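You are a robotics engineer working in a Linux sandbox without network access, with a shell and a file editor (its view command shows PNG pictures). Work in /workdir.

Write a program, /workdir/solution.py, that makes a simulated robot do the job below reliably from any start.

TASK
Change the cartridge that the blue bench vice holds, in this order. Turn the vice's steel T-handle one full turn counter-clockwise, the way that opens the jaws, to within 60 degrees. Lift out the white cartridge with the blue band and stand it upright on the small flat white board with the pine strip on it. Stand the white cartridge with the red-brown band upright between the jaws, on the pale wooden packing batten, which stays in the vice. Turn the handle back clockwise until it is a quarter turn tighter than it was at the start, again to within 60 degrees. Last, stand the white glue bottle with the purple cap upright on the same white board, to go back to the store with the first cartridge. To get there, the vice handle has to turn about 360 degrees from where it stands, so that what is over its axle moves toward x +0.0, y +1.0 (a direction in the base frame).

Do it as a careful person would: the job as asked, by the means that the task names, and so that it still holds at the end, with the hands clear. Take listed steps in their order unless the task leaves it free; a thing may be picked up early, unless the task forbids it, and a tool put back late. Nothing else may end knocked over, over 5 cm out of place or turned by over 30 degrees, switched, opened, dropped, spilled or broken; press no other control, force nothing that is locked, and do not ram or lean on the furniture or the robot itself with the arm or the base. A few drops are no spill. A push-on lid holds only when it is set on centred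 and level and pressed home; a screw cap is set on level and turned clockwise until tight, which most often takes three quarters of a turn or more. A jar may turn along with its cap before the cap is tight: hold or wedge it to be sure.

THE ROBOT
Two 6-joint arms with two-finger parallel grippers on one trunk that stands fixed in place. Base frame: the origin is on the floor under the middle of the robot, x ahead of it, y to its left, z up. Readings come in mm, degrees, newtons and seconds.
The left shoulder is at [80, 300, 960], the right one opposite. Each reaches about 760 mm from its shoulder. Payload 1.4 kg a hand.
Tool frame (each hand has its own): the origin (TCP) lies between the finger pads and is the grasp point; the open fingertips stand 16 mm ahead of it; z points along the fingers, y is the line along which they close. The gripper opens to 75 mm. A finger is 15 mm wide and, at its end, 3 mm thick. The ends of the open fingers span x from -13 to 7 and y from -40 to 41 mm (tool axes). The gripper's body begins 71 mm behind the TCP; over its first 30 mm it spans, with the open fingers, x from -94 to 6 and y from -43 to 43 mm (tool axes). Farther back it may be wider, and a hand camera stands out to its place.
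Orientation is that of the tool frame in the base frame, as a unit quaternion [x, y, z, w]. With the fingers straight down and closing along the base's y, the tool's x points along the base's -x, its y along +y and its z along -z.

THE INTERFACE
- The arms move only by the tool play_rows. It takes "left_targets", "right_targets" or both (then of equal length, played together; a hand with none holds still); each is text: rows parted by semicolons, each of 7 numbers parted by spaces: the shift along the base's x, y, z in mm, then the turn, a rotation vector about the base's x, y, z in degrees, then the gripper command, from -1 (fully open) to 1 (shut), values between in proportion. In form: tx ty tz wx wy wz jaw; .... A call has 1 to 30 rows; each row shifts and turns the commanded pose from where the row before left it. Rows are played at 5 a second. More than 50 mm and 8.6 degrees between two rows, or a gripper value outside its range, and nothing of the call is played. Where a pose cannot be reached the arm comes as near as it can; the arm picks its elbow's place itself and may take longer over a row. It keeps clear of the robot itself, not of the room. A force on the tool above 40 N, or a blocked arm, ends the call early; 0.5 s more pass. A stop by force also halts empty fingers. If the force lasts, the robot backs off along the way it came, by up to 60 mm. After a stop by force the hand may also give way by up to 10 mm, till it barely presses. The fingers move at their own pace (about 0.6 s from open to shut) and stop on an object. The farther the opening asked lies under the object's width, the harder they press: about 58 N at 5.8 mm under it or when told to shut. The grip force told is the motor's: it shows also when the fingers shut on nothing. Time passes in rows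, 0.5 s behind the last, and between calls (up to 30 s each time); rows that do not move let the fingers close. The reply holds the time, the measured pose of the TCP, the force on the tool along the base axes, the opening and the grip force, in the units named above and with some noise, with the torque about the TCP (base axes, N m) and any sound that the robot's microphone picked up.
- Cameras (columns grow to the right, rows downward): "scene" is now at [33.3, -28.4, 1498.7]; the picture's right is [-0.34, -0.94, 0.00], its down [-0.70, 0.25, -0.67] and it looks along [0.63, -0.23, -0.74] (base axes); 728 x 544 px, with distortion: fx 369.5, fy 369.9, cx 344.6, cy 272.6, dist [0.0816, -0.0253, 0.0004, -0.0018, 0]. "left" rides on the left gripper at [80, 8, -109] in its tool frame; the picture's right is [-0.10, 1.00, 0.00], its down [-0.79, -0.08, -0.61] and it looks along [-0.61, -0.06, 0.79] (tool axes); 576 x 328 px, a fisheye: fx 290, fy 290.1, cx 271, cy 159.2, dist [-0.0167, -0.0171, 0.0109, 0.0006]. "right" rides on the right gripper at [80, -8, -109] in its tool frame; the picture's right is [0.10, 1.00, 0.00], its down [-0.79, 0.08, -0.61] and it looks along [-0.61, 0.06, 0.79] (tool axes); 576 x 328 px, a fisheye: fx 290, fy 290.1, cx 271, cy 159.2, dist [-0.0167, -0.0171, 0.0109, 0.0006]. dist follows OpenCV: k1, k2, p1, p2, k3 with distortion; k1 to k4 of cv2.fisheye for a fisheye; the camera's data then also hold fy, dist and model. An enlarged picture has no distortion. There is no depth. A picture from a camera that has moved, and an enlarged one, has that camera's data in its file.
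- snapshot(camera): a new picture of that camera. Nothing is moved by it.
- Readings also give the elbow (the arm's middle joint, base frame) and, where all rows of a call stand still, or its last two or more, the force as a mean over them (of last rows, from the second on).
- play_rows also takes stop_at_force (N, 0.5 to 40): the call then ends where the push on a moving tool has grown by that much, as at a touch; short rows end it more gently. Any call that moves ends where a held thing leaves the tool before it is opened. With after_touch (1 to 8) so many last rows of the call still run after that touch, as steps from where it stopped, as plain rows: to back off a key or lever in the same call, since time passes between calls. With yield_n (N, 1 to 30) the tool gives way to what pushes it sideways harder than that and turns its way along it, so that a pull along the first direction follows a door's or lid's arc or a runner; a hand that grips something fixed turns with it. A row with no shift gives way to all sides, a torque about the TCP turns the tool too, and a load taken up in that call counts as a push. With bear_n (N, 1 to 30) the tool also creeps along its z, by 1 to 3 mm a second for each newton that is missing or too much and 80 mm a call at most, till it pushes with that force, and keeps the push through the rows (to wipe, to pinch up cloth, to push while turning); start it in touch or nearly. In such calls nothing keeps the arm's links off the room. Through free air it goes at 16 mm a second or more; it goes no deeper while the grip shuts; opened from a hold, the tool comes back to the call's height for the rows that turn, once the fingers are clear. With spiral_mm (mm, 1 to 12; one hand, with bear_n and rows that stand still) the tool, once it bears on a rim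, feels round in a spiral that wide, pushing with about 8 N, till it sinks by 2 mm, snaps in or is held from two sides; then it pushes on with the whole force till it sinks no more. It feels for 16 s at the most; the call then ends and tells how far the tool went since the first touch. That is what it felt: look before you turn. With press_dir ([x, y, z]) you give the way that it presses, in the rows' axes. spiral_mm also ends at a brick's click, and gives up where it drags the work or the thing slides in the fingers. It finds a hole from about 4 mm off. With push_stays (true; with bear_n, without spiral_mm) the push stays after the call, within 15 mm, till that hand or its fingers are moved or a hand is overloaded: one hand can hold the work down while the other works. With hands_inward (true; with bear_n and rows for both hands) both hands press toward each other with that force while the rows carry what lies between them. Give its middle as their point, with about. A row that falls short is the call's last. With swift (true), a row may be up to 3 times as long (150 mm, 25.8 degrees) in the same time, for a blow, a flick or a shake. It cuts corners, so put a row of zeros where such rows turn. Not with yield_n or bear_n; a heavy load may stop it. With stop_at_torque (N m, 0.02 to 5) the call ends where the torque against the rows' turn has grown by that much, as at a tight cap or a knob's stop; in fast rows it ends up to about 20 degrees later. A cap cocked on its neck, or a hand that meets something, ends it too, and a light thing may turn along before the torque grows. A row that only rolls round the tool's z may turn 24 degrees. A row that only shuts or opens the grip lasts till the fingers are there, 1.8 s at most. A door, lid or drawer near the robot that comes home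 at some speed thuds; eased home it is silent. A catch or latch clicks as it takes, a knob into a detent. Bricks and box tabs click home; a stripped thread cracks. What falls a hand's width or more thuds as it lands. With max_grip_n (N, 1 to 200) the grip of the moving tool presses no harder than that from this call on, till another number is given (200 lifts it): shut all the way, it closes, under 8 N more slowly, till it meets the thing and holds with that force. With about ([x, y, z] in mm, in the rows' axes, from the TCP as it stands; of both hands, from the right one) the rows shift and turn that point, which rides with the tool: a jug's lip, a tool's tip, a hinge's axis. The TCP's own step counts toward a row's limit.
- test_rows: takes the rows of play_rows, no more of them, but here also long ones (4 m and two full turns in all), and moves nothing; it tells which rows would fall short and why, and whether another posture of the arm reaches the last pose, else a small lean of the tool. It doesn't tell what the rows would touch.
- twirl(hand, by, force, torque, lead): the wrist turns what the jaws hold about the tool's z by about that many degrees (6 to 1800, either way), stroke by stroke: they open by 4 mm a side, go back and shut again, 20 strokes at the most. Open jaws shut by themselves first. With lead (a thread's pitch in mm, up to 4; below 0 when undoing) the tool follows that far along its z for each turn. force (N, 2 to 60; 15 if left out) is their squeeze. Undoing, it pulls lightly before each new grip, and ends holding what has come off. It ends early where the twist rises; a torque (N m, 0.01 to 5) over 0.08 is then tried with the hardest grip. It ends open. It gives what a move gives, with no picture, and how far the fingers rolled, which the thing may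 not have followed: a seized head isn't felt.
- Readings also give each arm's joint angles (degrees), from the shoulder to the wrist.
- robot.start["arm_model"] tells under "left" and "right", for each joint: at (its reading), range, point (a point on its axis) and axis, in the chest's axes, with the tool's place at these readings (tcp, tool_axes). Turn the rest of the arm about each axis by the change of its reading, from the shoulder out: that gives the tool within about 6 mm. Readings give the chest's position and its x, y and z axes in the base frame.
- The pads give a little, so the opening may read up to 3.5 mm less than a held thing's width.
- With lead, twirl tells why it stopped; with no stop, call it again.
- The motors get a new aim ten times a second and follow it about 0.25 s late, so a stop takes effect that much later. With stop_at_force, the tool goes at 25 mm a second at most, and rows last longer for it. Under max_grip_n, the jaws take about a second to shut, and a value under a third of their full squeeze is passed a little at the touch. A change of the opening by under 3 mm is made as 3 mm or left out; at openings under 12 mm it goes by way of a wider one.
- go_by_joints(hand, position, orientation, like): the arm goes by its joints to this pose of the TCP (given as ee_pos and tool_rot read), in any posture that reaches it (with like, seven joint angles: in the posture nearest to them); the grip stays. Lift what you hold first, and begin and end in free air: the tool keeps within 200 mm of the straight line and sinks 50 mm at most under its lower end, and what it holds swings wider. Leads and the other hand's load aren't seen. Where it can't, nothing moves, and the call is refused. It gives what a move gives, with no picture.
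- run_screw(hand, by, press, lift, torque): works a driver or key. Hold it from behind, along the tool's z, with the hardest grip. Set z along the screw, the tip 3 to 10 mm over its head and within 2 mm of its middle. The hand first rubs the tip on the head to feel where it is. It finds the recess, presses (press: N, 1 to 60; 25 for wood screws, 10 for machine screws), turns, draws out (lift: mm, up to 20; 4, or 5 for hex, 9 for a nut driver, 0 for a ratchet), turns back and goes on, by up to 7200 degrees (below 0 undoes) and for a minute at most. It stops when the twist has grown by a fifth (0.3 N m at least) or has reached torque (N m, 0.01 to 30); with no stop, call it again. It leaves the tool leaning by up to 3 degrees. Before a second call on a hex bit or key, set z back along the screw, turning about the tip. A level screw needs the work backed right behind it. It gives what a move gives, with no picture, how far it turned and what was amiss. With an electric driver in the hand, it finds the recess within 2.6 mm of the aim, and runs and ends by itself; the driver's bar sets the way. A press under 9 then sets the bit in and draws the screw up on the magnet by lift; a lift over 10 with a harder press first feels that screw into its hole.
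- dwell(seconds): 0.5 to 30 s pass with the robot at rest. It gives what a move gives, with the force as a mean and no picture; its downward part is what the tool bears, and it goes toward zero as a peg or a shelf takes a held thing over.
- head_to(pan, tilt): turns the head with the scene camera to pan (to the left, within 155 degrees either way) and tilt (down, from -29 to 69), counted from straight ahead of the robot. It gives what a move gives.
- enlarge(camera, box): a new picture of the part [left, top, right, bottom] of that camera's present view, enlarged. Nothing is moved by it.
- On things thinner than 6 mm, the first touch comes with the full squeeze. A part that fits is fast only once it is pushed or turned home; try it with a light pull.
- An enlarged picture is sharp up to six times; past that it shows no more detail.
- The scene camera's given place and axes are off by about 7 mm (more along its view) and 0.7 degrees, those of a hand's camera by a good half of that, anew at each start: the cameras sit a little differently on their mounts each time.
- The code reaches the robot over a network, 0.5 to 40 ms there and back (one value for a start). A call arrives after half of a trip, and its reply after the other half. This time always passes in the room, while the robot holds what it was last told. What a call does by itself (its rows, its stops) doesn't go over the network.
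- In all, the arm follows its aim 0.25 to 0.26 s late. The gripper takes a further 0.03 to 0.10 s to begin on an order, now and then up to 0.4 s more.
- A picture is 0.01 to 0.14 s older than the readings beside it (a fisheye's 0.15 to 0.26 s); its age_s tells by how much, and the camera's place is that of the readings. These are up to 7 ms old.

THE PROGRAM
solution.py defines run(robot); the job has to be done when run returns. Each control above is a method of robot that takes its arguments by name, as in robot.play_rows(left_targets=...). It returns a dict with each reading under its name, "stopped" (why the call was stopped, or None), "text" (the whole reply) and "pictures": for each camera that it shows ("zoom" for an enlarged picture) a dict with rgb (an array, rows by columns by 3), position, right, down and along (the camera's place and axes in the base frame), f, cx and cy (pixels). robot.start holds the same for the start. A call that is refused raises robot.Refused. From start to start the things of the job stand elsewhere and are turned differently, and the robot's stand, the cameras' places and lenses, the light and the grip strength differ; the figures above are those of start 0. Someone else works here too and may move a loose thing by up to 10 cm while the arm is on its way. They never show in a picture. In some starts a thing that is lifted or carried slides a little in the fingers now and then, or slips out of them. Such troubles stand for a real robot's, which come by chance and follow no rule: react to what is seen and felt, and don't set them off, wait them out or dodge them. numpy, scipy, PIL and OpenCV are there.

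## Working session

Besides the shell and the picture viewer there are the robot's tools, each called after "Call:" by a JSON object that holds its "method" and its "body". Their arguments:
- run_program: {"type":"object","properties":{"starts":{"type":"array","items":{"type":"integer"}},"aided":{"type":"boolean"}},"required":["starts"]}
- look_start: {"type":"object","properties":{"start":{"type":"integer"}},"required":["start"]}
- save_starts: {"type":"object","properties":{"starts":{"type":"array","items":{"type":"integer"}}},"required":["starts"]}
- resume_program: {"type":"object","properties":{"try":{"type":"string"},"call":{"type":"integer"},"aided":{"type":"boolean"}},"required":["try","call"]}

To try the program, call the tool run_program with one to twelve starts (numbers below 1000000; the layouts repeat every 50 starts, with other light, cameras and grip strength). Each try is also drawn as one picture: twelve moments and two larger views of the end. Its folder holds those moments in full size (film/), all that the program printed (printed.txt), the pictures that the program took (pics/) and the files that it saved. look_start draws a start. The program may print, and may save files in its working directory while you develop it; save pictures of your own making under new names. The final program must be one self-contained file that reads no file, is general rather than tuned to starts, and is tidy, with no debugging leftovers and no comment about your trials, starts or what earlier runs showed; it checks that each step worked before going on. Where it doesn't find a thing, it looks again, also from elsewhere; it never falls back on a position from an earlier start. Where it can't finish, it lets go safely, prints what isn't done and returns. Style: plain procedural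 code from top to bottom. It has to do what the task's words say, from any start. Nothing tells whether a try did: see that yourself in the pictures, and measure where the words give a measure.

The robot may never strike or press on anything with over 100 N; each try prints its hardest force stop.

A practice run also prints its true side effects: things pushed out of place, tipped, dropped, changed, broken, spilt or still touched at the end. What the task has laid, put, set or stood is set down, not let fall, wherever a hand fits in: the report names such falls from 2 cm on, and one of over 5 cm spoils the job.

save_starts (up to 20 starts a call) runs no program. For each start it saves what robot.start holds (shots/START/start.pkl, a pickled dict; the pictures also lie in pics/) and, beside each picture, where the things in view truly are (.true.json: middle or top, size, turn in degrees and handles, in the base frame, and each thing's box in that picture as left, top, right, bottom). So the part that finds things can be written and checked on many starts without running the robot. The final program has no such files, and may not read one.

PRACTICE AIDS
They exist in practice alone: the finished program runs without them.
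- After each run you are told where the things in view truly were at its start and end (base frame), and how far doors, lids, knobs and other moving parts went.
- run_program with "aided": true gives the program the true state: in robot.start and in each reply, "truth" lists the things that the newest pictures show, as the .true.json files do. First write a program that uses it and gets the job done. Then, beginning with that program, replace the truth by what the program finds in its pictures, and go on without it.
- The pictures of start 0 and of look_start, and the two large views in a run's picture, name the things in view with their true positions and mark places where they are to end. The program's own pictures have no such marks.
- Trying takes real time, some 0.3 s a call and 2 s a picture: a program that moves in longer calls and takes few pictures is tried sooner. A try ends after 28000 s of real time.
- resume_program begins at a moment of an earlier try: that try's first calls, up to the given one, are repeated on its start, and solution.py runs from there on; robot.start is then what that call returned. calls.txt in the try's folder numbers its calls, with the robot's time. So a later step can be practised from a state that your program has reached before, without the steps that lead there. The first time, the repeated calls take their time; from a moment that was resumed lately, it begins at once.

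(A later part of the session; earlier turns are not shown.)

```bash
cd /workdir && cat parts/10_kin.py parts/20_plan.py parts/30_move.py parts/40_world.py
```

```text
import cv2
import numpy as np
from scipy.spatial import ConvexHull
from scipy.sparse.csgraph import dijkstra
from scipy.spatial.transform import Rotation

UP = np.array([0.0, 0.0, 1.0])


class Trouble(Exception):
    """A step can't be finished."""


class Slipped(Exception):
    """What a hand was carrying has left its fingers."""


# ---------------------------------------------------------------- arm geometry
# Joint vectors are (base yaw, shoulder, elbow, wrist pitch, wrist yaw, roll) in degrees,
# with the same signs for both arms. Lengths are in mm.

SIDE = {"left": 1, "right": -1}
OTHER = {"left": "right", "right": "left"}
UPPER_ARM, WRIST_LINK = 264.0, 74.0
FOREARM = np.array([-60.0, 0.0, 245.0])
HAND = np.array([44.0, 0.0, 166.3])
JOINT_LOW = np.array([-145.0, -88.0, 22.0, -88.0, -88.0, -118.0])
JOINT_HIGH = np.array([145.0, 118.0, 175.0, 88.0, 88.0, 118.0])
JOINT_SPRING = np.radians([80.0, 80.0, 80.0, 10.0, 10.0, 10.0])  # N m a degree
FULL_OPENING = 75.0


def turn(axis, degrees):
    """Rotation matrix (or a stack of them) about axis 0, 1 or 2."""
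    a = np.radians(degrees)
    i, j = (axis + 1) % 3, (axis + 2) % 3
    rot = np.zeros(np.shape(a) + (3, 3))
    rot[..., axis, axis] = 1
    rot[..., i, i] = rot[..., j, j] = np.cos(a)
    rot[..., j, i] = np.sin(a)
    rot[..., i, j] = -np.sin(a)
    return rot


def spin(vector):
    return Rotation.from_rotvec(vector, degrees=True).as_matrix()


def spin_between(a, b):
    """Rotation vector in degrees that takes orientation a to b."""
    return Rotation.from_matrix(b @ np.swapaxes(a, -1, -2)).as_rotvec(degrees=True)


def unit(v):
    return v / np.maximum(np.linalg.norm(v, axis=-1, keepdims=True), 1e-9)


def wrap(degrees, period=360.0):
    return (degrees + period / 2) % period - period / 2


def heading(v):
    return np.degrees(np.arctan2(v[1], v[0]))


def aim(yaw, pitch):
    """Tool orientation that points along yaw, pitch below the level, and closes level."""
    return turn(2, yaw) @ turn(1, 90.0 + pitch)


def arm_base(hand):
    return np.array([60.0, 300.0 * SIDE[hand], 960.0])


def link_frames(hand, q):
    """(origin, rotation) of upper arm, forearm, wrist and tool, for one or many joint vectors."""
    q = np.asarray(q, float)
    base = turn(2, q[..., 0])
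    shoulder = arm_base(hand) + 20.0 * base[..., 0]
    upper = base @ turn(1, q[..., 1])
    elbow = shoulder + UPPER_ARM * upper[..., 2]
    fore = upper @ turn(1, q[..., 2])
    wrist = elbow + fore @ FOREARM
    link = fore @ turn(1, q[..., 3])
    tool = link @ turn(0, -q[..., 4]) @ turn(2, q[..., 5])
    tcp = wrist + WRIST_LINK * link[..., 2] + tool @ HAND
    return [(shoulder, upper), (elbow, fore), (wrist, link), (tcp, tool)]


def solve_joints(hand, tcp, rot):
    """Joint vectors for one or many tool poses; nan where the pose is out of reach."""
    d = tcp - rot @ HAND - arm_base(hand)
    yaw = np.degrees(np.arctan2(d[..., 1], d[..., 0]))
    m = turn(2, -yaw) @ rot
    side = np.degrees(np.arcsin(np.clip(m[..., 1, 2], -1, 1)))
    tip = np.degrees(np.arctan2(m[..., 0, 2], m[..., 2, 2]))
    rest = turn(0, side) @ turn(1, -tip) @ m
    roll = np.degrees(np.arctan2(rest[..., 1, 0], rest[..., 0, 0]))
    out = np.hypot(d[..., 0], d[..., 1]) - 20.0 - WRIST_LINK * np.sin(np.radians(tip))
    rise = d[..., 2] - WRIST_LINK * np.cos(np.radians(tip))
    fore = np.linalg.norm(FOREARM)
    c = (out ** 2 + rise ** 2 - UPPER_ARM ** 2 - fore ** 2) / (2 * UPPER_ARM * fore)
    bend = np.arccos(np.where(np.abs(c) < 1, c, np.nan))
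    elbow = np.degrees(bend + np.arctan2(-FOREARM[0], FOREARM[2]))
    shoulder = np.degrees(np.arctan2(out, rise) - np.arctan2(fore * np.sin(bend), UPPER_ARM + fore * np.cos(bend)))
    return np.stack([yaw, shoulder, elbow, wrap(tip - shoulder - elbow), side, roll], -1)


def joint_room(q):
    """Degrees left to the nearest joint limit; negative when out of reach."""
    return np.nan_to_num(np.minimum(q - JOINT_LOW, JOINT_HIGH - q), nan=-90.0).min(-1)


def joint_lead(hand, q, point, force):
    """Degrees by which the soft joints must be sent ahead to exert a force (N) at a point of the tool."""
    (shoulder, upper), (elbow, _), (wrist, link), (tcp, tool) = link_frames(hand, q)
    centre, across = tcp - tool @ HAND, upper[..., 1]
    axles = [(arm_base(hand), UP), (shoulder, across), (elbow, across), (wrist, across),
             (centre, -link[..., 0]), (centre, tool[..., 2])]
    torques = [np.sum(axis * np.cross(tcp + tool @ point - on_axle, force), -1) for on_axle, axis in axles]
    return np.stack(torques, -1) / 1000 / JOINT_SPRING


# ---------------------------------------------------------------- clearance and paths
# An obstacle is ("box", middle, rotation, half sizes) or ("rod", end, other end, radius).

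# The arm as balls: (link, x, y, z, radius) in the frames of link_frames.
ARM_BALLS = [(0, 0, 0, 120, 45), (0, 0, 0, 190, 45), (0, 0, 0, 264, 55),
             (1, -45, 0, 40, 50), (1, -60, 0, 100, 38), (1, -60, 0, 150, 35), (1, -60, 0, 200, 35), (1, -60, 0, 245, 42),
             (2, -55, 0, 35, 35), (2, -62, 0, 74, 42), (2, 0, 0, 35, 36), (2, 0, 0, 74, 36),
             (3, -44, 0, -135, 32), (3, -44, 0, -105, 32), (3, -80, 0, -100, 24),
             (3, -74, 26, -84, 22), (3, -74, -26, -84, 22), (3, -44, 26, -84, 20), (3, -44, -26, -84, 20),
             (3, -12, 26, -82, 20), (3, -12, -26, -82, 20),
             (3, 5, 0, -125, 12), (3, 30, 0, -123, 12), (3, 55, 0, -121, 12), (3, 86, 0, -117, 24)]
# One finger as balls: (x, distance outside its pad, z, radius).
FINGER_BALLS = [(-3, 2, 9, 8), (-6, 4, -8, 11), (-3, 8, -30, 12), (-27, 7, -28, 12),
                (0, 12, -52, 14), (-28, 12, -58, 15), (-55, 12, -58, 15), (-78, 12, -62, 15)]
STAND = np.array([[-70.0, -435.0, 0.0], [160.0, 435.0, 856.0]])
OWN_BODY = [("box", STAND.mean(0), np.eye(3), (STAND[1] - STAND[0]) / 2),
            ("rod", np.array([0.0, 0.0, 850.0]), np.array([0.0, 0.0, 1520.0]), 60.0)]


def arm_balls(hand, q, opening, load=()):
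    """Centres (n, balls, 3), radii and link numbers; load holds (x, y, z, radius) in the tool frame."""
    fingers = [(3, x, side * (opening / 2 + y), z, r) for x, y, z, r in FINGER_BALLS for side in (1, -1)]
    table = np.array(ARM_BALLS + fingers + [(3, *ball) for ball in load], float)
    frames = link_frames(hand, np.atleast_2d(q))
    centres = [origin[:, None] + table[table[:, 0] == k, 1:4] @ np.swapaxes(rot, 1, 2)
               for k, (origin, rot) in enumerate(frames)]
    return np.concatenate(centres, 1), table[:, 4], table[:, 0]


def distance_to(obstacle, points):
    kind, a, b, size = obstacle
    if kind == "box":
        over = np.abs((points - a) @ b) - size
        return np.linalg.norm(np.maximum(over, 0), axis=-1) + np.minimum(over.max(-1), 0)
    along = np.clip(np.sum((points - a) * (b - a), -1) / np.sum((b - a) ** 2, -1), 0, 1)
    return np.linalg.norm(points - a - along[..., None] * (b - a), axis=-1) - size


def clearance(hand, q, obstacles, opening, load=()):
    """Least distance between the arm and the obstacles or its own body, for each joint vector."""
    q = np.atleast_2d(q)
    centres, radii, links = arm_balls(hand, np.nan_to_num(q), opening, load)
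    least = np.full(len(q), 200.0)
    for obstacle in list(obstacles) + OWN_BODY:
        least = np.minimum(least, (distance_to(obstacle, centres) - radii).min(1))
    tool, tool_radii = centres[:, links == 3], radii[links == 3]
    foot = ("rod", arm_base(hand) - 100 * UP, arm_base(hand) + 10 * UP, 52.0)
    least = np.minimum(least, (distance_to(foot, tool) - tool_radii).min(1))
    for k in range(3):
        least = np.minimum(least, (np.linalg.norm(tool - centres[:, k:k + 1], axis=-1) - tool_radii - radii[k]).min(1))
    return least


def blend(a, b, step):
    """Evenly spaced vectors from a to b, at most step apart in each part."""
    return np.linspace(a, b, int(np.ceil(np.max(np.abs(b - a) / step))) + 2)


def find_route(start, goal, samples, step, room, margin):
    """Corners of a short route over sample states, on which room(states) stays above the margin.

    Near its two ends the route needs no more room than the ends themselves have."""
    end_room = room(np.array([start, goal])) - 2.0
    nodes = np.vstack([start, goal, samples[room(samples) > margin + 5]])
    lengths = np.linalg.norm((nodes[:, None] - nodes[None]) / step, axis=-1) + 8.0
    clear = set()
    for _ in range(1500):
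        before = dijkstra(lengths, indices=1, return_predecessors=True)[1]
        if before[0] < 0:
            break
        route = [0]
        while route[-1] != 1:
            route.append(before[route[-1]])
        for a, b in zip(route, route[1:]):
            if (a, b) not in clear:
                states = blend(nodes[a], nodes[b], step)
                away = np.linalg.norm((states[:, None] - nodes[None, :2]) / step, axis=-1)
                need = np.minimum(margin, (end_room + 1.5 * np.maximum(away - 2, 0)).min(1))
                if np.any(room(states) < need):
                    lengths[a, b] = lengths[b, a] = 0
                    break
                clear.add((a, b))
        else:
            return nodes[route]
    return None


def joint_route(hand, start, goal, obstacles, opening):
    """Legs of joint vectors that take the empty hand from start to goal, or None."""
    step = np.array([1.2, 1.2, 1.5, 2.5, 3.0, 4.0])
    rng = np.random.default_rng(1)
    for margin, spread in ((35.0, 1.0), (22.0, 1.5), (12.0, 2.0)):
        samples = start + rng.uniform(0, 1, (260, 1)).round(0) * (goal - start) * rng.uniform(0.4, 1, (260, 1))
        samples += rng.normal(size=(260, 6)) * rng.uniform(0.2, spread, (260, 1)) * [18, 22, 22, 22, 15, 15]
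        samples = np.clip(samples, JOINT_LOW + 5, JOINT_HIGH - 5)
        corners = find_route(start, goal, samples, step, lambda q: clearance(hand, q, obstacles, opening), margin)
        if corners is not None:
            return [blend(a, b, step) for a, b in zip(corners, corners[1:])]
    return None


# ---------------------------------------------------------------- moving
# The job is a dict: the robot, its last readings, each hand's jaw command and what is known of the things.

BRISK, CALM, SLOW = (42.0, 7.5), (24.0, 4.5), (9.0, 2.0)  # mm and degrees a row


def act(job, control, **arguments):
    reply = getattr(job["robot"], control)(**arguments)
    if "time_s" in reply:
        job["reading"] = reply
    return reply


def joints(job, hand):
    j, side = job["reading"][hand + "_joint angles"], SIDE[hand]
    return np.array([-side * j[0], j[1], j[3], j[4], side * (j[5] - 90), -side * j[6]])


def pose(job, hand):
    reading = job["reading"]
    return np.array(reading[hand + "_ee_pos"]), Rotation.from_quat(reading[hand + "_tool_rot"]).as_matrix()


def opening(job, hand):
    return job["reading"][hand + "_gripper_width"]


def holds(job, hand, name):
    least, greatest = LOOSE[name]["widths"]
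    return least - 6 < opening(job, hand) < greatest + 4


def play(job, hand, rows):
    """Plays rows of shift and turn with the hand's jaw command; tells why it was stopped, or None."""
    jaw = 1 - 2 * job["jaw"][hand] / FULL_OPENING
    for first in range(0, len(rows), 30):
        text = "; ".join(" ".join(f"{x:.3f}" for x in (*row, jaw)) for row in rows[first:first + 30])
        stopped = act(job, "play_rows", **{hand + "_targets": text})["stopped"]
        if stopped:
            return stopped
    return None


def set_jaws(job, hand, width):
    job["jaw"][hand] = width
    play(job, hand, np.zeros((3, 6)))
    return opening(job, hand)


def rows_along(tcps, rots, speed):
    """Rows that follow a finely sampled leg of tool poses, easing in and out."""
    steps = np.hstack([np.diff(tcps, axis=0), spin_between(rots[:-1], rots[1:])])
    cost = np.maximum(np.linalg.norm(steps[:, :3], axis=1) / speed[0], np.linalg.norm(steps[:, 3:], axis=1) / speed[1])
    covered = np.concatenate([[0], np.cumsum(cost + 1e-9)])
    count = int(np.ceil(covered[-1] + 1.3))
    share = np.minimum(np.minimum(np.arange(1, count + 1), np.arange(count, 0, -1)) * 0.4 + 0.15, 1.0)
    at = np.interp(np.concatenate([[0], np.cumsum(share)]) / share.sum() * covered[-1], covered, np.arange(len(covered)))
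    index = np.minimum(at.astype(int), len(steps) - 1)
    part = (at - index)[:, None] * steps[index]
    tcps, rots = tcps[index] + part[:, :3], spin(part[:, 3:]) @ rots[index]
    return np.hstack([np.diff(tcps, axis=0), spin_between(rots[:-1], rots[1:])])


def follow(job, hand, legs, speed, force=None):
    """Plays legs of joint vectors, leading the joints by what the hand's force bends them.

    A new force takes over from the old one along the first leg. A carrying move ends with a nudge up and back,
    which takes up the joints' friction."""
    point, old = job["push"][hand]
    new = old if force is None else force
    job["push"][hand] = (point, new)
    rows = []
    for leg in legs:
        led = leg + joint_lead(hand, leg, point, np.linspace(old, new, len(leg)))
        rows.append(rows_along(*link_frames(hand, led)[3], speed))
        old = new
    if job["load"] and force is None:
        rows.append(np.outer([10.0, -10.0], np.append(UP, np.zeros(3))))
    stopped = play(job, hand, np.vstack(rows + [np.zeros((1, 6))]))
    if job["load"] and not holds(job, hand, job["load"]):
        raise Slipped
    return stopped


def straight(hand, start, goal):
    """Joint vectors on the straight way between two tool poses."""
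    swing = spin_between(start[1], goal[1])
    count = int(max(np.linalg.norm(goal[0] - start[0]) / 8, np.linalg.norm(swing) / 2)) + 3
    share = np.linspace(0, 1, count)[:, None]
    return solve_joints(hand, start[0] + share * (goal[0] - start[0]), spin(share * swing) @ start[1])


def move_to(job, hand, tcp, rot, speed=CALM, force=None):
    leg = straight(hand, pose(job, hand), (tcp, rot))
    return "out of reach" if np.isnan(leg).any() else follow(job, hand, [leg], speed, force)


def settle_at(job, hand, tcp, rot, within=2.0):
    """Takes out what the soft joints fall short by, but doesn't keep pushing down or sideways against something."""
    added = np.zeros(3)
    for _ in range(4):
        now, now_rot = pose(job, hand)
        there = np.linalg.norm(tcp - now) < within and np.linalg.norm(spin_between(now_rot, rot)) < 1.2
        if there or np.linalg.norm(np.minimum(added, [np.inf, np.inf, 0])) > 30:
            break
        added += 0.8 * (tcp - now)
        move_to(job, hand, now + 0.8 * (tcp - now), spin(0.7 * spin_between(now_rot, rot)) @ now_rot)


def travel(job, hand, goal, obstacles):
    """Takes the empty hand round the obstacles to a joint vector."""
    for _ in range(3):
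        width = max(opening(job, hand), job["jaw"][hand])
        legs = joint_route(hand, joints(job, hand), goal, obstacles, width) if joint_room(goal) > -5 else None
        if legs is None:
            raise Trouble(f"no clear way for the {hand} arm")
        follow(job, hand, legs, BRISK)
        if np.abs(joints(job, hand) - goal).max() < 8:
            return
    raise Trouble(f"the {hand} arm doesn't get where it should")


def rise_clear(job, hand):
    """Lifts a hand above all things on the bench, staying over the spot that it covers now."""
    middle = np.array([-44.0, 0.0, -85.0])
    tcp, rot = pose(job, hand)
    centre, yaw, pitch, leg = tcp + rot @ middle, heading(-rot[:, 0]), 0.0, [joints(job, hand)]
    for height in np.arange(centre[2] + 6, 1235, 6):
        while pitch < 90:
            tipped = spin(-pitch * turn(2, yaw)[:, 1]) @ rot
            q = solve_joints(hand, np.array([*centre[:2], height]) - tipped @ middle, tipped)
            if joint_room(q) > 4:
                leg.append(q)
                break
            pitch += 0.5
    job["jaw"][hand] = 0.0
    follow(job, hand, [np.array(leg)], CALM)


# ---------------------------------------------------------------- the things of the job
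# The vice's frame lies on the floor under the middle of the slot: x along the screw toward the bench, y along the jaws.
# The board's frame lies on the floor under its middle: x across the strip, away from the vice, y along the strip.

BENCH_TOP, BOARD_TOP, BATTEN_TOP = 860.0, 877.0, 823.0
HUB = np.array([-186.0, 0.0, 777.0])
KNOB_RADIUS, SCREW_LEAD = 82.0, 4.0
# For each loose thing: its height and radius, how high it is gripped, its least and greatest width there, where that
# lies in the tool frame, the pitches at which the hand can take it, its weight (N) and how high that acts.
CARTRIDGE = dict(height=235.0, radius=24.0, grip=172.0, widths=(45.0, 48.0), pinch=np.array([-6.0, 0.0, -12.0]),
                 pitches=(0.0, 8.0, 16.0, 24.0, 32.0, 40.0), weight=4.0, middle=110.0)
BOTTLE = dict(height=175.0, radius=33.0, grip=76.0, widths=(41.0, 68.0), pinch=np.array([-6.0, 0.0, 0.0]),
              pitches=(16.0, 22.0, 28.0, 34.0), weight=3.3, middle=60.0)
LOOSE = {"blue": CARTRIDGE, "red": CARTRIDGE, "bottle": BOTTLE}
PARKED = {hand: np.array([108.0 * SIDE[hand], 12.0, 85.0, 45.0, 0.0, 0.0]) for hand in SIDE}
WORK_SPACE = ("box", np.array([900.0, 0.0, 550.0]), np.eye(3), np.array([650.0, 900.0, 550.0]))
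TITLE = {"blue": "blue-band cartridge", "red": "red-band cartridge", "bottle": "glue bottle"}


def block(frame, low, high):
    low, high = np.array(low, float), np.array(high, float)
    return ("box", frame[0] + frame[1] @ ((low + high) / 2), frame[1], (high - low) / 2)


def lies_within(frame, point, half_sizes):
    return bool(np.all(np.abs((point - frame[0]) @ frame[1])[:2] < half_sizes))


def level_under(job, point):
    if lies_within(job["vice"], point, (30, 130)):
        return BATTEN_TOP
    return BOARD_TOP if lies_within(job["board"], point, (100, 150)) else BENCH_TOP


def knob_at(frame, angle):
    """A knob of the T-handle; the angle counts from the top, the way that opens the jaws."""
    return frame[0] + (HUB + turn(0, -np.asarray(angle, float)) @ (KNOB_RADIUS * UP)) @ frame[1].T


def thing_rods(name, foot):
    radius, height = LOOSE[name]["radius"], LOOSE[name]["height"]
    if name == "bottle":
        return [("rod", foot + 15 * UP, foot + 95 * UP, radius), ("rod", foot, foot + (height - 8) * UP, 13.0)]
    return [("rod", foot + 12 * UP, foot + (height - 26) * UP, radius)]


def obstacles(job, hand, without=(), offset=np.zeros(3)):
    """All that a hand has to keep off; the offset is how far things seem shifted by its readings."""
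    vice, board = [(origin + offset, rot) for origin, rot in (job["vice"], job["board"])]
    found = [block((offset, np.eye(3)), *STAND),
             block(vice, (38, -380, 0), (2000, 700, BENCH_TOP)),
             block(vice, (-118, -90, 750), (-54, 90, 806)),
             block(vice, (-58, -90, 760), (38, 90, BENCH_TOP)),
             block(vice, (-27, -130, 760), (38, 130, BATTEN_TOP)),
             block(board, (-100, -150, 0), (100, 150, BOARD_TOP)),
             block(board, (-22, -110, 0), (22, 110, BOARD_TOP + 18)),
             block(board, (-100, -360, 0), (300, -150, 970)),
             block(board, (120, -500, 0), (1500, 500, 1060))]
    if "handle" not in without:
        found.append(("rod", knob_at(vice, job["handle"]), knob_at(vice, job["handle"] + 180), 14.0))
        found.append(("rod", vice[0] + vice[1] @ HUB, vice[0] + HUB[2] * UP, 14.0))
    for name, foot in job["foot"].items():
        if name not in without:
            found += thing_rods(name, foot + offset)
    centres, radii, _ = arm_balls(OTHER[hand], PARKED[OTHER[hand]], FULL_OPENING)
    return found + [("rod", centres[0, a], centres[0, b], 55.0) for a, b in ((0, 2), (3, 7), (7, 12))]


def park(job, hand):
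    travel(job, hand, PARKED[hand], obstacles(job, hand, offset=job["offset"][hand]))
    job["offset"][hand] = np.zeros(3)


def clear_arms(job):
    """Takes both arms out of the camera's way, high over whatever is on the bench."""
    for hand in SIDE:
        rise_clear(job, hand)
        travel(job, hand, PARKED[hand], [WORK_SPACE])
```

```bash
cd /workdir && cat parts/50_grip.py parts/60_fit.py parts/62_models.py
```

```text
# ---------------------------------------------------------------- choosing grips
# A hold is the foot of a thing in the tool frame and the orientation of the tool that, at yaw 0, keeps the thing upright.

BACK_OFF = 85.0
# A spot is a side of the board's strip (0 for the vice's slot) and a distance along it.
BOARD_SPOTS = [(-1, along) for along in (-105, -55, 0, 25, 55, 105, 120)] + [(1, along) for along in (-105, 0, 105)]
SLOT_SPOTS, RELAY_SPOTS = [(0, 12), (0, -12)], [(0, 62), (0, -62)]
GOALS = {"blue": BOARD_SPOTS, "red": SLOT_SPOTS, "bottle": BOARD_SPOTS}


def planned_hold(name, pitch):
    rot = aim(0.0, pitch)
    return LOOSE[name]["pinch"] - LOOSE[name]["grip"] * rot.T @ UP, rot


def holding_pose(hold, foot, yaw):
    """Tool pose that has a held thing stand upright at a place; foot and yaw may be stacks."""
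    rot = turn(2, yaw) @ hold[1]
    return foot - rot @ hold[0], rot


def way_out(yaw, slope):
    """The step by which the open fingers leave a thing."""
    return -BACK_OFF * aim(yaw, slope)[..., 2]


def best_stance(hand, hold, feet, blockers, wanted_yaw, askew_cost):
    """(merit, yaw, slope of the way out) for a hand that comes to a thing at feet[0] and moves it through the other feet.

    It costs merit to point across the wanted yaw, or to carry with the arm almost stretched."""
    direct, pitch = heading(feet[0] - arm_base(hand)), round(np.degrees(np.arcsin(-hold[1][2, 2])))
    yaws = direct + np.arange(-75.0, 76.0, 7.5)
    held = np.array([solve_joints(hand, *holding_pose(hold, foot, yaws)) for foot in feet])
    best, in_reach = (-np.inf, direct, pitch), joint_room(held).min(0) > 0
    if not in_reach.any():
        return best
    yaws, held = yaws[in_reach], held[:, in_reach]
    room = clearance(hand, held.reshape(-1, 6), blockers, 60.0).reshape(len(feet), -1).min(0)
    merit = np.minimum(room, 4 * joint_room(held).min(0))
    cost = askew_cost * np.minimum(np.abs(wrap(yaws - wanted_yaw, 180)) / 45, 1) ** 2 + 0.06 * np.abs(yaws - direct)
    cost += 0.5 * np.maximum(62 - held[..., 2].min(0), 0)
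    tcp, rot = holding_pose(hold, feet[0], yaws)
    for slope in {0, pitch, pitch + 25}:
        out = np.array([solve_joints(hand, tcp + share * way_out(yaws, slope), rot) for share in (0, 0.33, 0.67, 1)])
        room = clearance(hand, out.reshape(-1, 6), blockers, FULL_OPENING).reshape(4, -1).min(0)
        total = np.minimum(np.minimum(merit, room), 4 * joint_room(out).min(0))
        total = np.where(total > 4, np.minimum(total, 35 + 0.1 * total) - cost - 0.08 * abs(slope - pitch), -np.inf)
        best = max(best, (total.max(), yaws[total.argmax()], slope))
    return best


def goal_feet(job, name, spot):
    """The way of a thing's foot from where it is to stand out into the free air; the slot is left by its nearer end."""
    side, along = spot
    if side == 0:
        frame, slide, end = job["vice"], BATTEN_TOP + 17, np.sign(along)
        way = [(-1, along, BATTEN_TOP), (-2, along, slide), (-2, 80 * end, slide), (-2, 108 * end, slide),
               (-4, 128 * end, slide), (-4, 128 * end, BENCH_TOP + 40)]
    else:
        frame, across = job["board"], side * (68 if name == "bottle" else 62)
        way = [(across, along, BOARD_TOP), (across, along, BOARD_TOP + 45)]
    return frame[0] + np.array(way) @ frame[1].T


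def lift_feet(foot):
    return np.array([foot, [*foot[:2], max(foot[2] + 30, BENCH_TOP + 35)]])


def put_stance(job, hand, name, hold, feet, offset=np.zeros(3)):
    """The best stance in which to set a thing down, its merit capped by the room between it and the other things."""
    others = [rod for other, foot in job["foot"].items() if other != name for rod in thing_rods(other, foot)]
    free = min([distance_to(rod, feet + 50 * UP).min() - LOOSE[name]["radius"] for rod in others] + [99])
    if free < 10:
        return -np.inf, 0.0, 0.0
    merit, yaw, slope = best_stance(hand, hold, feet + offset, obstacles(job, hand, (name,), offset),
                                    heading(job["board"][1][:, 1]), 5.0 * (name == "bottle"))
    return min(merit, 0.8 * free), yaw, slope


def grip_options(job, name):
    """Ways to move a thing on from where it stands, the best first.

    The blue cartridge may first go toward an end of the slot, where the other hand reaches it."""
    options, relay = [], name == "blue" and lies_within(job["vice"], job["foot"][name], (30, 35))
    for hand in SIDE:
        blockers = obstacles(job, hand, (name,))
        for pitch in LOOSE[name]["pitches"]:
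            hold = planned_hold(name, pitch)
            take = best_stance(hand, hold, lift_feet(job["foot"][name]), blockers, job["bottle yaw"], 18.0 * (name == "bottle"))
            for spot in GOALS[name] + RELAY_SPOTS * relay if np.isfinite(take[0]) else ():
                put = put_stance(job, hand, name, hold, goal_feet(job, name, spot))[0]
                merit = min(take[0], put, 150 - abs(spot[1])) + 0.1 * (take[0] + put) - 0.1 * abs(pitch - 20)
                merit -= 12 * (spot[0] > 0) + 28 * (spot in RELAY_SPOTS)
                if np.isfinite(merit):
                    options.append(dict(merit=merit, hand=hand, pitch=pitch, yaw=take[1], slope=take[2], spot=spot))
    return sorted(options, key=lambda option: -option["merit"])


def later_merit(job, blue_foot):
    """How well the red cartridge and then the bottle can be moved with the blue cartridge standing at a place."""
    later, total = {**job, "foot": {**job["foot"], "blue": blue_foot}}, 0.0
    for name in ("red", "bottle"):
        total += best_option(later, name)[0] if name in job["foot"] else 0.0
        later["foot"]["red"] = goal_feet(job, "red", SLOT_SPOTS[0])[0]
    return total


def best_option(job, name, failed=()):
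    """(merit, option) of the best way to move a thing on, if possible unlike those that failed; there may be no option.

    A spot for the blue cartridge costs what it takes from the later steps."""
    options, best, tried = grip_options(job, name), (-np.inf, None), set()
    unhindered = later_merit(job, -1000 * UP) if name == "blue" else 0.0
    for option in [option for option in options if (option["hand"], option["pitch"]) not in failed] or options:
        merit, spot, foot = option["merit"], option["spot"], goal_feet(job, name, option["spot"])[0]
        if spot in tried or merit <= best[0]:
            continue
        tried.add(spot)
        if spot in RELAY_SPOTS:
            merit = min(merit, best_option({**job, "foot": {**job["foot"], name: foot}}, name)[0] - 5)
        elif name == "blue":
            merit -= unhindered - later_merit(job, foot)
        best = max(best, (merit, option), key=lambda pair: pair[0])
    return max(best[0], -60.0), best[1]


def carry_route(hand, name, hold, start, goal, blockers):
    """Legs of joint vectors that carry an upright thing; start and goal are (x, y, z of its foot, yaw)."""
    size = LOOSE[name]
    load = [(*(hold[0] + z * hold[1].T @ UP), size["radius"] + 2)
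            for z in np.arange(size["radius"] - 3, size["height"] - 15, 30.0)]

    def to_joints(states):
        return solve_joints(hand, *holding_pose(hold, states[:, :3], states[:, 3]))

    def room(states):
        q = to_joints(states)
        return np.minimum(clearance(hand, q, blockers, size["widths"][1], load), 8 * joint_room(q))

    step = np.array([10.0, 10.0, 7.0, 3.0])
    rng = np.random.default_rng(2)
    goal = np.append(goal[:3], start[3] + wrap(goal[3] - start[3]))
    for margin, spread in ((28.0, 1.0), (18.0, 1.6), (10.0, 2.4)):
        samples = start + rng.uniform(-0.1, 1.1, (400, 1)) * (goal - start)
        samples += rng.normal(size=(400, 4)) * rng.uniform(0.2, spread, (400, 1)) * [90, 90, 0, 20]
        samples[:, 2] = BENCH_TOP + 45 + rng.exponential(30 * spread ** 2, 400)
        corners = find_route(start, goal, samples, step, room, margin)
        if corners is not None:
            return [to_joints(blend(a, b, step)) for a, b in zip(corners, corners[1:])]
    return None

# ---------------------------------------------------------------- fitting outlines to pictures
# A model is a list of convex solids, each (corners, colour). Its outline is moved till it lies on edges of the
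# picture that have the expected change of colour. A solid whose colour is None only hides what lies behind it.

WHITE, STEEL, BLACK, PINE, GREY = (200, 200, 200), (130, 128, 125), (30, 30, 32), (190, 150, 95), (130, 125, 118)
VICE_BLUE, BAND_BLUE, BAND_RED, PURPLE = (60, 74, 100), (30, 105, 165), (160, 62, 32), (95, 50, 140)


def project(picture, points):
    (x, y, z), k = np.moveaxis((points - picture["position"]) @ picture["axes"], -1, 0), picture["dist"]
    if picture.get("model") == "fisheye":
        off_axis = np.sqrt(x * x + y * y + 1e-9)
        angle = np.arctan2(off_axis, z)
        t2 = angle * angle
        scale = angle * (1 + t2 * (k[0] + t2 * (k[1] + t2 * (k[2] + t2 * k[3])))) / off_axis
        a, b = x * scale, y * scale
    else:
        a, b = x / np.maximum(z, 1), y / np.maximum(z, 1)
        r2 = np.minimum(a * a + b * b, 2.5)
        scale = 1 + r2 * (k[0] + r2 * (k[1] + r2 * k[4])) + 2 * k[2] * b + 2 * k[3] * a
        a, b = a * scale + k[3] * r2, b * scale + k[2] * r2
    return np.stack([picture["f"] * a + picture["cx"], picture.get("fy", picture["f"]) * b + picture["cy"]], -1)


def on_level(picture, pixel, height):
    """The point at a height that a picture shows at a pixel."""
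    lens = np.array([[picture["f"], 0, picture["cx"]], [0, picture.get("fy", picture["f"]), picture["cy"]], [0, 0, 1.0]])
    undistort = cv2.fisheye.undistortPoints if picture.get("model") == "fisheye" else cv2.undistortPoints
    ray = picture["axes"] @ np.append(undistort(np.array([[pixel]], float), lens, picture["dist"]), 1)
    return picture["position"] + ray * (height - picture["position"][2]) / min(ray[2], -0.01)


def tones(rgb):
    """Brightness, blue against red and green against both, on scales that a colour cast only shifts."""
    r, g, b = np.moveaxis(np.log(np.asarray(rgb, np.float32) + 14), -1, 0)
    return np.stack([0.2 * (r + g + b), b - r, 1.5 * g - 0.75 * (r + b)], -1)


def slab(low, high, bevel=0.0):
    signs = np.indices((2, 2, 2)).reshape(3, -1).T * 2 - 1
    middle, half = np.add(high, low) / 2, np.subtract(high, low) / 2
    return np.vstack([middle + signs * (half - cut) for cut in (bevel * (1 - np.eye(3)) if bevel else [0.0])])


def lathe(*profile):
    """Corners of a round solid about the z axis from pairs of height and radius."""
    around = turn(2, np.arange(0.0, 360.0, 22.5))[:, :, 0]
    return np.vstack([radius * around + height * UP for height, radius in profile])


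def hiding(model):
    return [(corners, None) for corners, _ in model]


def placed(model, origin, rot=np.eye(3)):
    return [(origin + corners @ rot.T, colour) for corners, colour in model]


def first_hit(eye, points, solids):
    """Number of the solid that the ray from the eye through each point meets first, or -1."""
    rays, depths = unit(points - eye), np.full((len(solids) + 1, len(points)), 1e5)
    for number, (corners, _) in enumerate(solids):
        look = unit(corners.mean(0) - eye)
        near = rays @ look > (unit(corners - eye) @ look).min()
        if near.any():
            planes = ConvexHull(corners).equations
            slope = planes[:, :3] @ rays[near].T + 1e-9
            depth = -(planes[:, :3] @ eye + planes[:, 3])[:, None] / slope
            enters, leaves = np.where(slope < 0, depth, 0).max(0), np.where(slope > 0, depth, np.inf).min(0)
            depths[number + 1, near] = np.where(enters < leaves, enters, 1e5)
    return depths.argmin(0) - 1


def outline(picture, model, scenery, count):
    """Points on the model's visible outline, as weights of its corners, with their normals in the picture and
    the change of tones to be expected there (zero where any change will do)."""
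    eye, corners = picture["position"], np.vstack([solid[0] for solid in model])
    pieces, first = [], 0
    for number, (own, colour) in enumerate(model):
        look = unit(own.mean(0) - eye)
        across = unit(np.cross(look, [0.3, 0.5, 0.8]))
        flat = (own - eye) @ np.array([across, np.cross(look, across)]).T / np.maximum((own - eye) @ look, 5)[:, None]
        rim = first + cv2.convexHull(np.float32(1000 * flat), returnPoints=False).ravel()
        pieces += [(a, b, number) for a, b in zip(rim, np.roll(rim, -1)) if colour]
        first += len(own)
    a, b, owner = np.array(pieces).T
    ends = np.cumsum(np.linalg.norm(np.cross(unit(corners[a] - eye), unit(corners[b] - eye)), axis=1))
    at = np.interp((np.arange(4 * count) + 0.5) / (4 * count) * ends[-1], np.append(0, ends), np.arange(len(ends) + 1))
    a, b, owner, share = a[at.astype(int)], b[at.astype(int)], owner[at.astype(int)], (at % 1)[:, None]
    points = (1 - share) * corners[a] + share * corners[b]
    outward = unit(np.cross(corners[b] - corners[a], points - eye))
    pixels, solids = project(picture, points), model + scenery
    inside, outside = first_hit(eye, points - 0.7 * outward, solids), first_hit(eye, points + 1.5 * outward, solids)
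    colours = [colour for _, colour in solids] + [GREY]
    known, shades = np.array([colour is not None for colour in colours]), tones([colour or GREY for colour in colours])
    expected = shades[inside] - shades[outside]
    seen = (inside == owner) & known[outside] & (expected.any(1) | (outside >= len(model)))
    seen &= np.all((pixels > 3) & (pixels < np.array(picture["rgb"].shape[1::-1]) - 4), 1)
    keep = np.flatnonzero(seen)[np.linspace(0, seen.sum() - 1, min(seen.sum(), count)).astype(int)]
    index = np.arange(len(corners))
    weights = (1 - share[keep]) * (index == a[keep, None]) + share[keep] * (index == b[keep, None])
    normals = unit(project(picture, points + outward) - pixels)
    expected = unit(expected) * (np.linalg.norm(expected, axis=1, keepdims=True) > 0.2)
    return weights, normals[keep], expected[keep]


def edge_match(image, blur, pixels, normals, expected):
    """How well the image of tones fits the outline at pixels (point, place, 2), from about -1 to 1."""
    nx, ny = np.float32(normals.T[..., None])
    signed = strength = texture = 0
    for tone, wanted in zip(cv2.split(cv2.GaussianBlur(image, (0, 0), blur)), np.float32(expected.T[..., None])):
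        gx, gy = (cv2.remap(cv2.Sobel(tone, cv2.CV_32F, *order, scale=blur / 8), np.float32(pixels), None, cv2.INTER_LINEAR)
                  for order in ((1, 0), (0, 1)))
        across = gx * nx + gy * ny
        signed, strength, texture = signed - across * wanted, strength + across ** 2, texture + (gy * nx - gx * ny) ** 2
    unsigned = np.sqrt(strength) * np.float32(np.where(expected.any(1), 0.25, 1))[:, None]
    match = np.maximum(signed, unsigned) - 0.7 * np.sqrt(texture)
    return match / (np.abs(match) + 0.035)


def fit(picture, build, start, spread, scenery=(), blurs=(5.0, 2.5, 1.2)):
    """The parameters near start for which the model build(parameters) matches best, and how well (0 to 1).

    The scenery is solids that stay where they are."""
    rng, image = np.random.default_rng(3), tones(picture["rgb"])
    start, spread = np.array(start, float), np.array(spread, float)
    herd, best, quality = rng.normal(size=(4000, len(start))), np.zeros(len(start)), 0.0
    for blur in blurs:
        weights, normals, expected = outline(picture, build(start + best * spread), list(scenery), int(300 / blur ** 0.5))
        if len(weights) < 20:
            return start, 0.0
        pixels = np.array([project(picture, weights @ np.vstack([solid[0] for solid in build(start + step * spread)]))
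                           for step in best + np.vstack([0 * best, 0.05 * np.eye(len(best))])])
        cell, centre = 0.5 * blur, best
        motion = np.float32((pixels[1:] - pixels[0]) / 0.05 / cell).reshape(len(best), -1)
        reach = int(np.clip(np.percentile(np.abs((herd[:300] - centre) @ motion), 98) + 4, 8, 30))
        window = cell * (np.indices((2 * reach + 1,) * 2).reshape(2, -1).T - reach)
        table = edge_match(image, blur, pixels[0][:, None] + window, normals, expected)
        for _ in range(7):
            cells = np.clip(np.float32(herd - centre) @ motion + reach + 0.5, 0, 2 * reach).astype(np.int32)
            match = table.take(cells[:, ::2] * (2 * reach + 1) + cells[:, 1::2] + len(window) * np.arange(len(table))).mean(1)
            order = np.argsort(0.003 * np.sum(herd ** 2, 1) - match)
            elite, quality = herd[order[:60]], match[order[0]]
            best, (one, two, three) = elite[0], elite[rng.integers(len(elite), size=(3, 1200))]
            herd = np.vstack([elite, one + rng.uniform(0.1, 0.8, (len(one), 1)) * (two - three)
                              + rng.normal(size=one.shape) * 0.2 * (elite.std(0) + 0.03 * blur)])
    return start + best * spread, float(quality)

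# ---------------------------------------------------------------- what the things look like

def vice_model(angle):
    """The vice in its own frame, with the handle at an angle; the last four solids are the handle's bar and knobs."""
    along_screw, along_bar = turn(1, 90.0).T, turn(0, -angle).T
    bar, knob = lathe((13, 5.5), (77.5, 5.5)), lathe((77.5, 5.5), (80.5, 10.5), (85, 10.5), (90.5, 5))
    handle = [(lathe((-12.5, 15), (12.5, 15)) @ along_screw, STEEL), (lathe((12.5, 7), (132.5, 7)) @ along_screw, BLACK)]
    handle += [((corners * [1, 1, side]) @ along_bar, STEEL) for side in (1, -1) for corners in (bar, knob)]
    jaw = [(slab((-53.5, -89.5, 760), (-32.5, 89.5, 860), 3), VICE_BLUE), (slab((-32.5, -90, 793), (-23, 90, 860)), PINE)]
    jaw += [(lathe((-104, 7.5), (-53.5, 7.5)) @ along_screw + [0, 65.5 * side, 785.5], STEEL) for side in (1, -1)]
    fixed = [(slab((24.5, -89.5, 790), (38.5, 89.5, 860)), VICE_BLUE), (slab((-22, -130, 793), (23, 130, BATTEN_TOP)), PINE),
             (slab((-115.5, -84.5, 755.5), (-97.5, 84.5, 805.5), 3), VICE_BLUE)]
    return fixed + placed(jaw + placed(handle, HUB), np.array([-SCREW_LEAD * angle / 360, 0, 0]))


def board_model():
    return [(slab((-100, -150, BENCH_TOP), (100, 150, BOARD_TOP)), WHITE),
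            (slab((-22, -110, BOARD_TOP), (22, 110, BOARD_TOP + 18)), PINE)]


def thing_model(name):
    """A loose thing with its foot at the origin; the bottle's long side lies along x."""
    if name == "bottle":
        ring = lathe((0, 1))
        body = [np.sign(ring) * np.abs(ring) ** 0.6 * [a, b, 0] + z * UP
                for z, a, b in ((0, 30.5, 19), (4.5, 32.5, 20.5), (95, 32.5, 20.5), (108, 25, 16.5))]
        return [(np.vstack(body + [lathe((131, 12))]), WHITE), (lathe((131.5, 14.5), (147, 14.5)), PURPLE),
                (lathe((147, 7.5), (175, 3)), PURPLE)]
    band = BAND_BLUE if name == "blue" else BAND_RED
    return [(lathe((0, 24.3), (146.5, 24.3)), WHITE), (lathe((146.5, 24.3), (204.2, 24.3)), band),
            (lathe((204.2, 24.3), (215, 24.3), (221.2, 8)), WHITE), (lathe((221.2, 7.8), (235, 7.8)), WHITE)]


def finger_model(width):
    """The fingers in the tool frame."""
    tip, middle, root = slab((-8, 0.3, 16), (5, 2.2, 16)), slab((-28, 0.3, -15), (6, 8.6, -15)), slab((-63, 0.3, -52), (6.5, 24.5, -52))
    return [((np.vstack(sections) + [0, width / 2, 0]) * [1, side, 1], BLACK)
            for side in (1, -1) for sections in ((tip, middle), (middle, root))]


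def palm_model(front):
    return [(slab((-94, -80, -100), (14, 80, front)), None)]


def arm_model(hand, q):
    """The arm up to the gripper's body, as solids that hide things."""
    centres, radii, links = arm_balls(hand, q, 0.0)
    groups = [links == 0, links == 1, links == 2]
    groups += [np.isin(np.arange(len(links)), [k for k, ball in enumerate(ARM_BALLS) if ball[0] == 3 and side * ball[1] > 0])
               for side in (1, -1)]
    ball = slab((-1, -1, -1), (1, 1, 1), 0.6)
    return [((centres[0, group, None] + radii[group, None, None] * ball).reshape(-1, 3), None) for group in groups]
```

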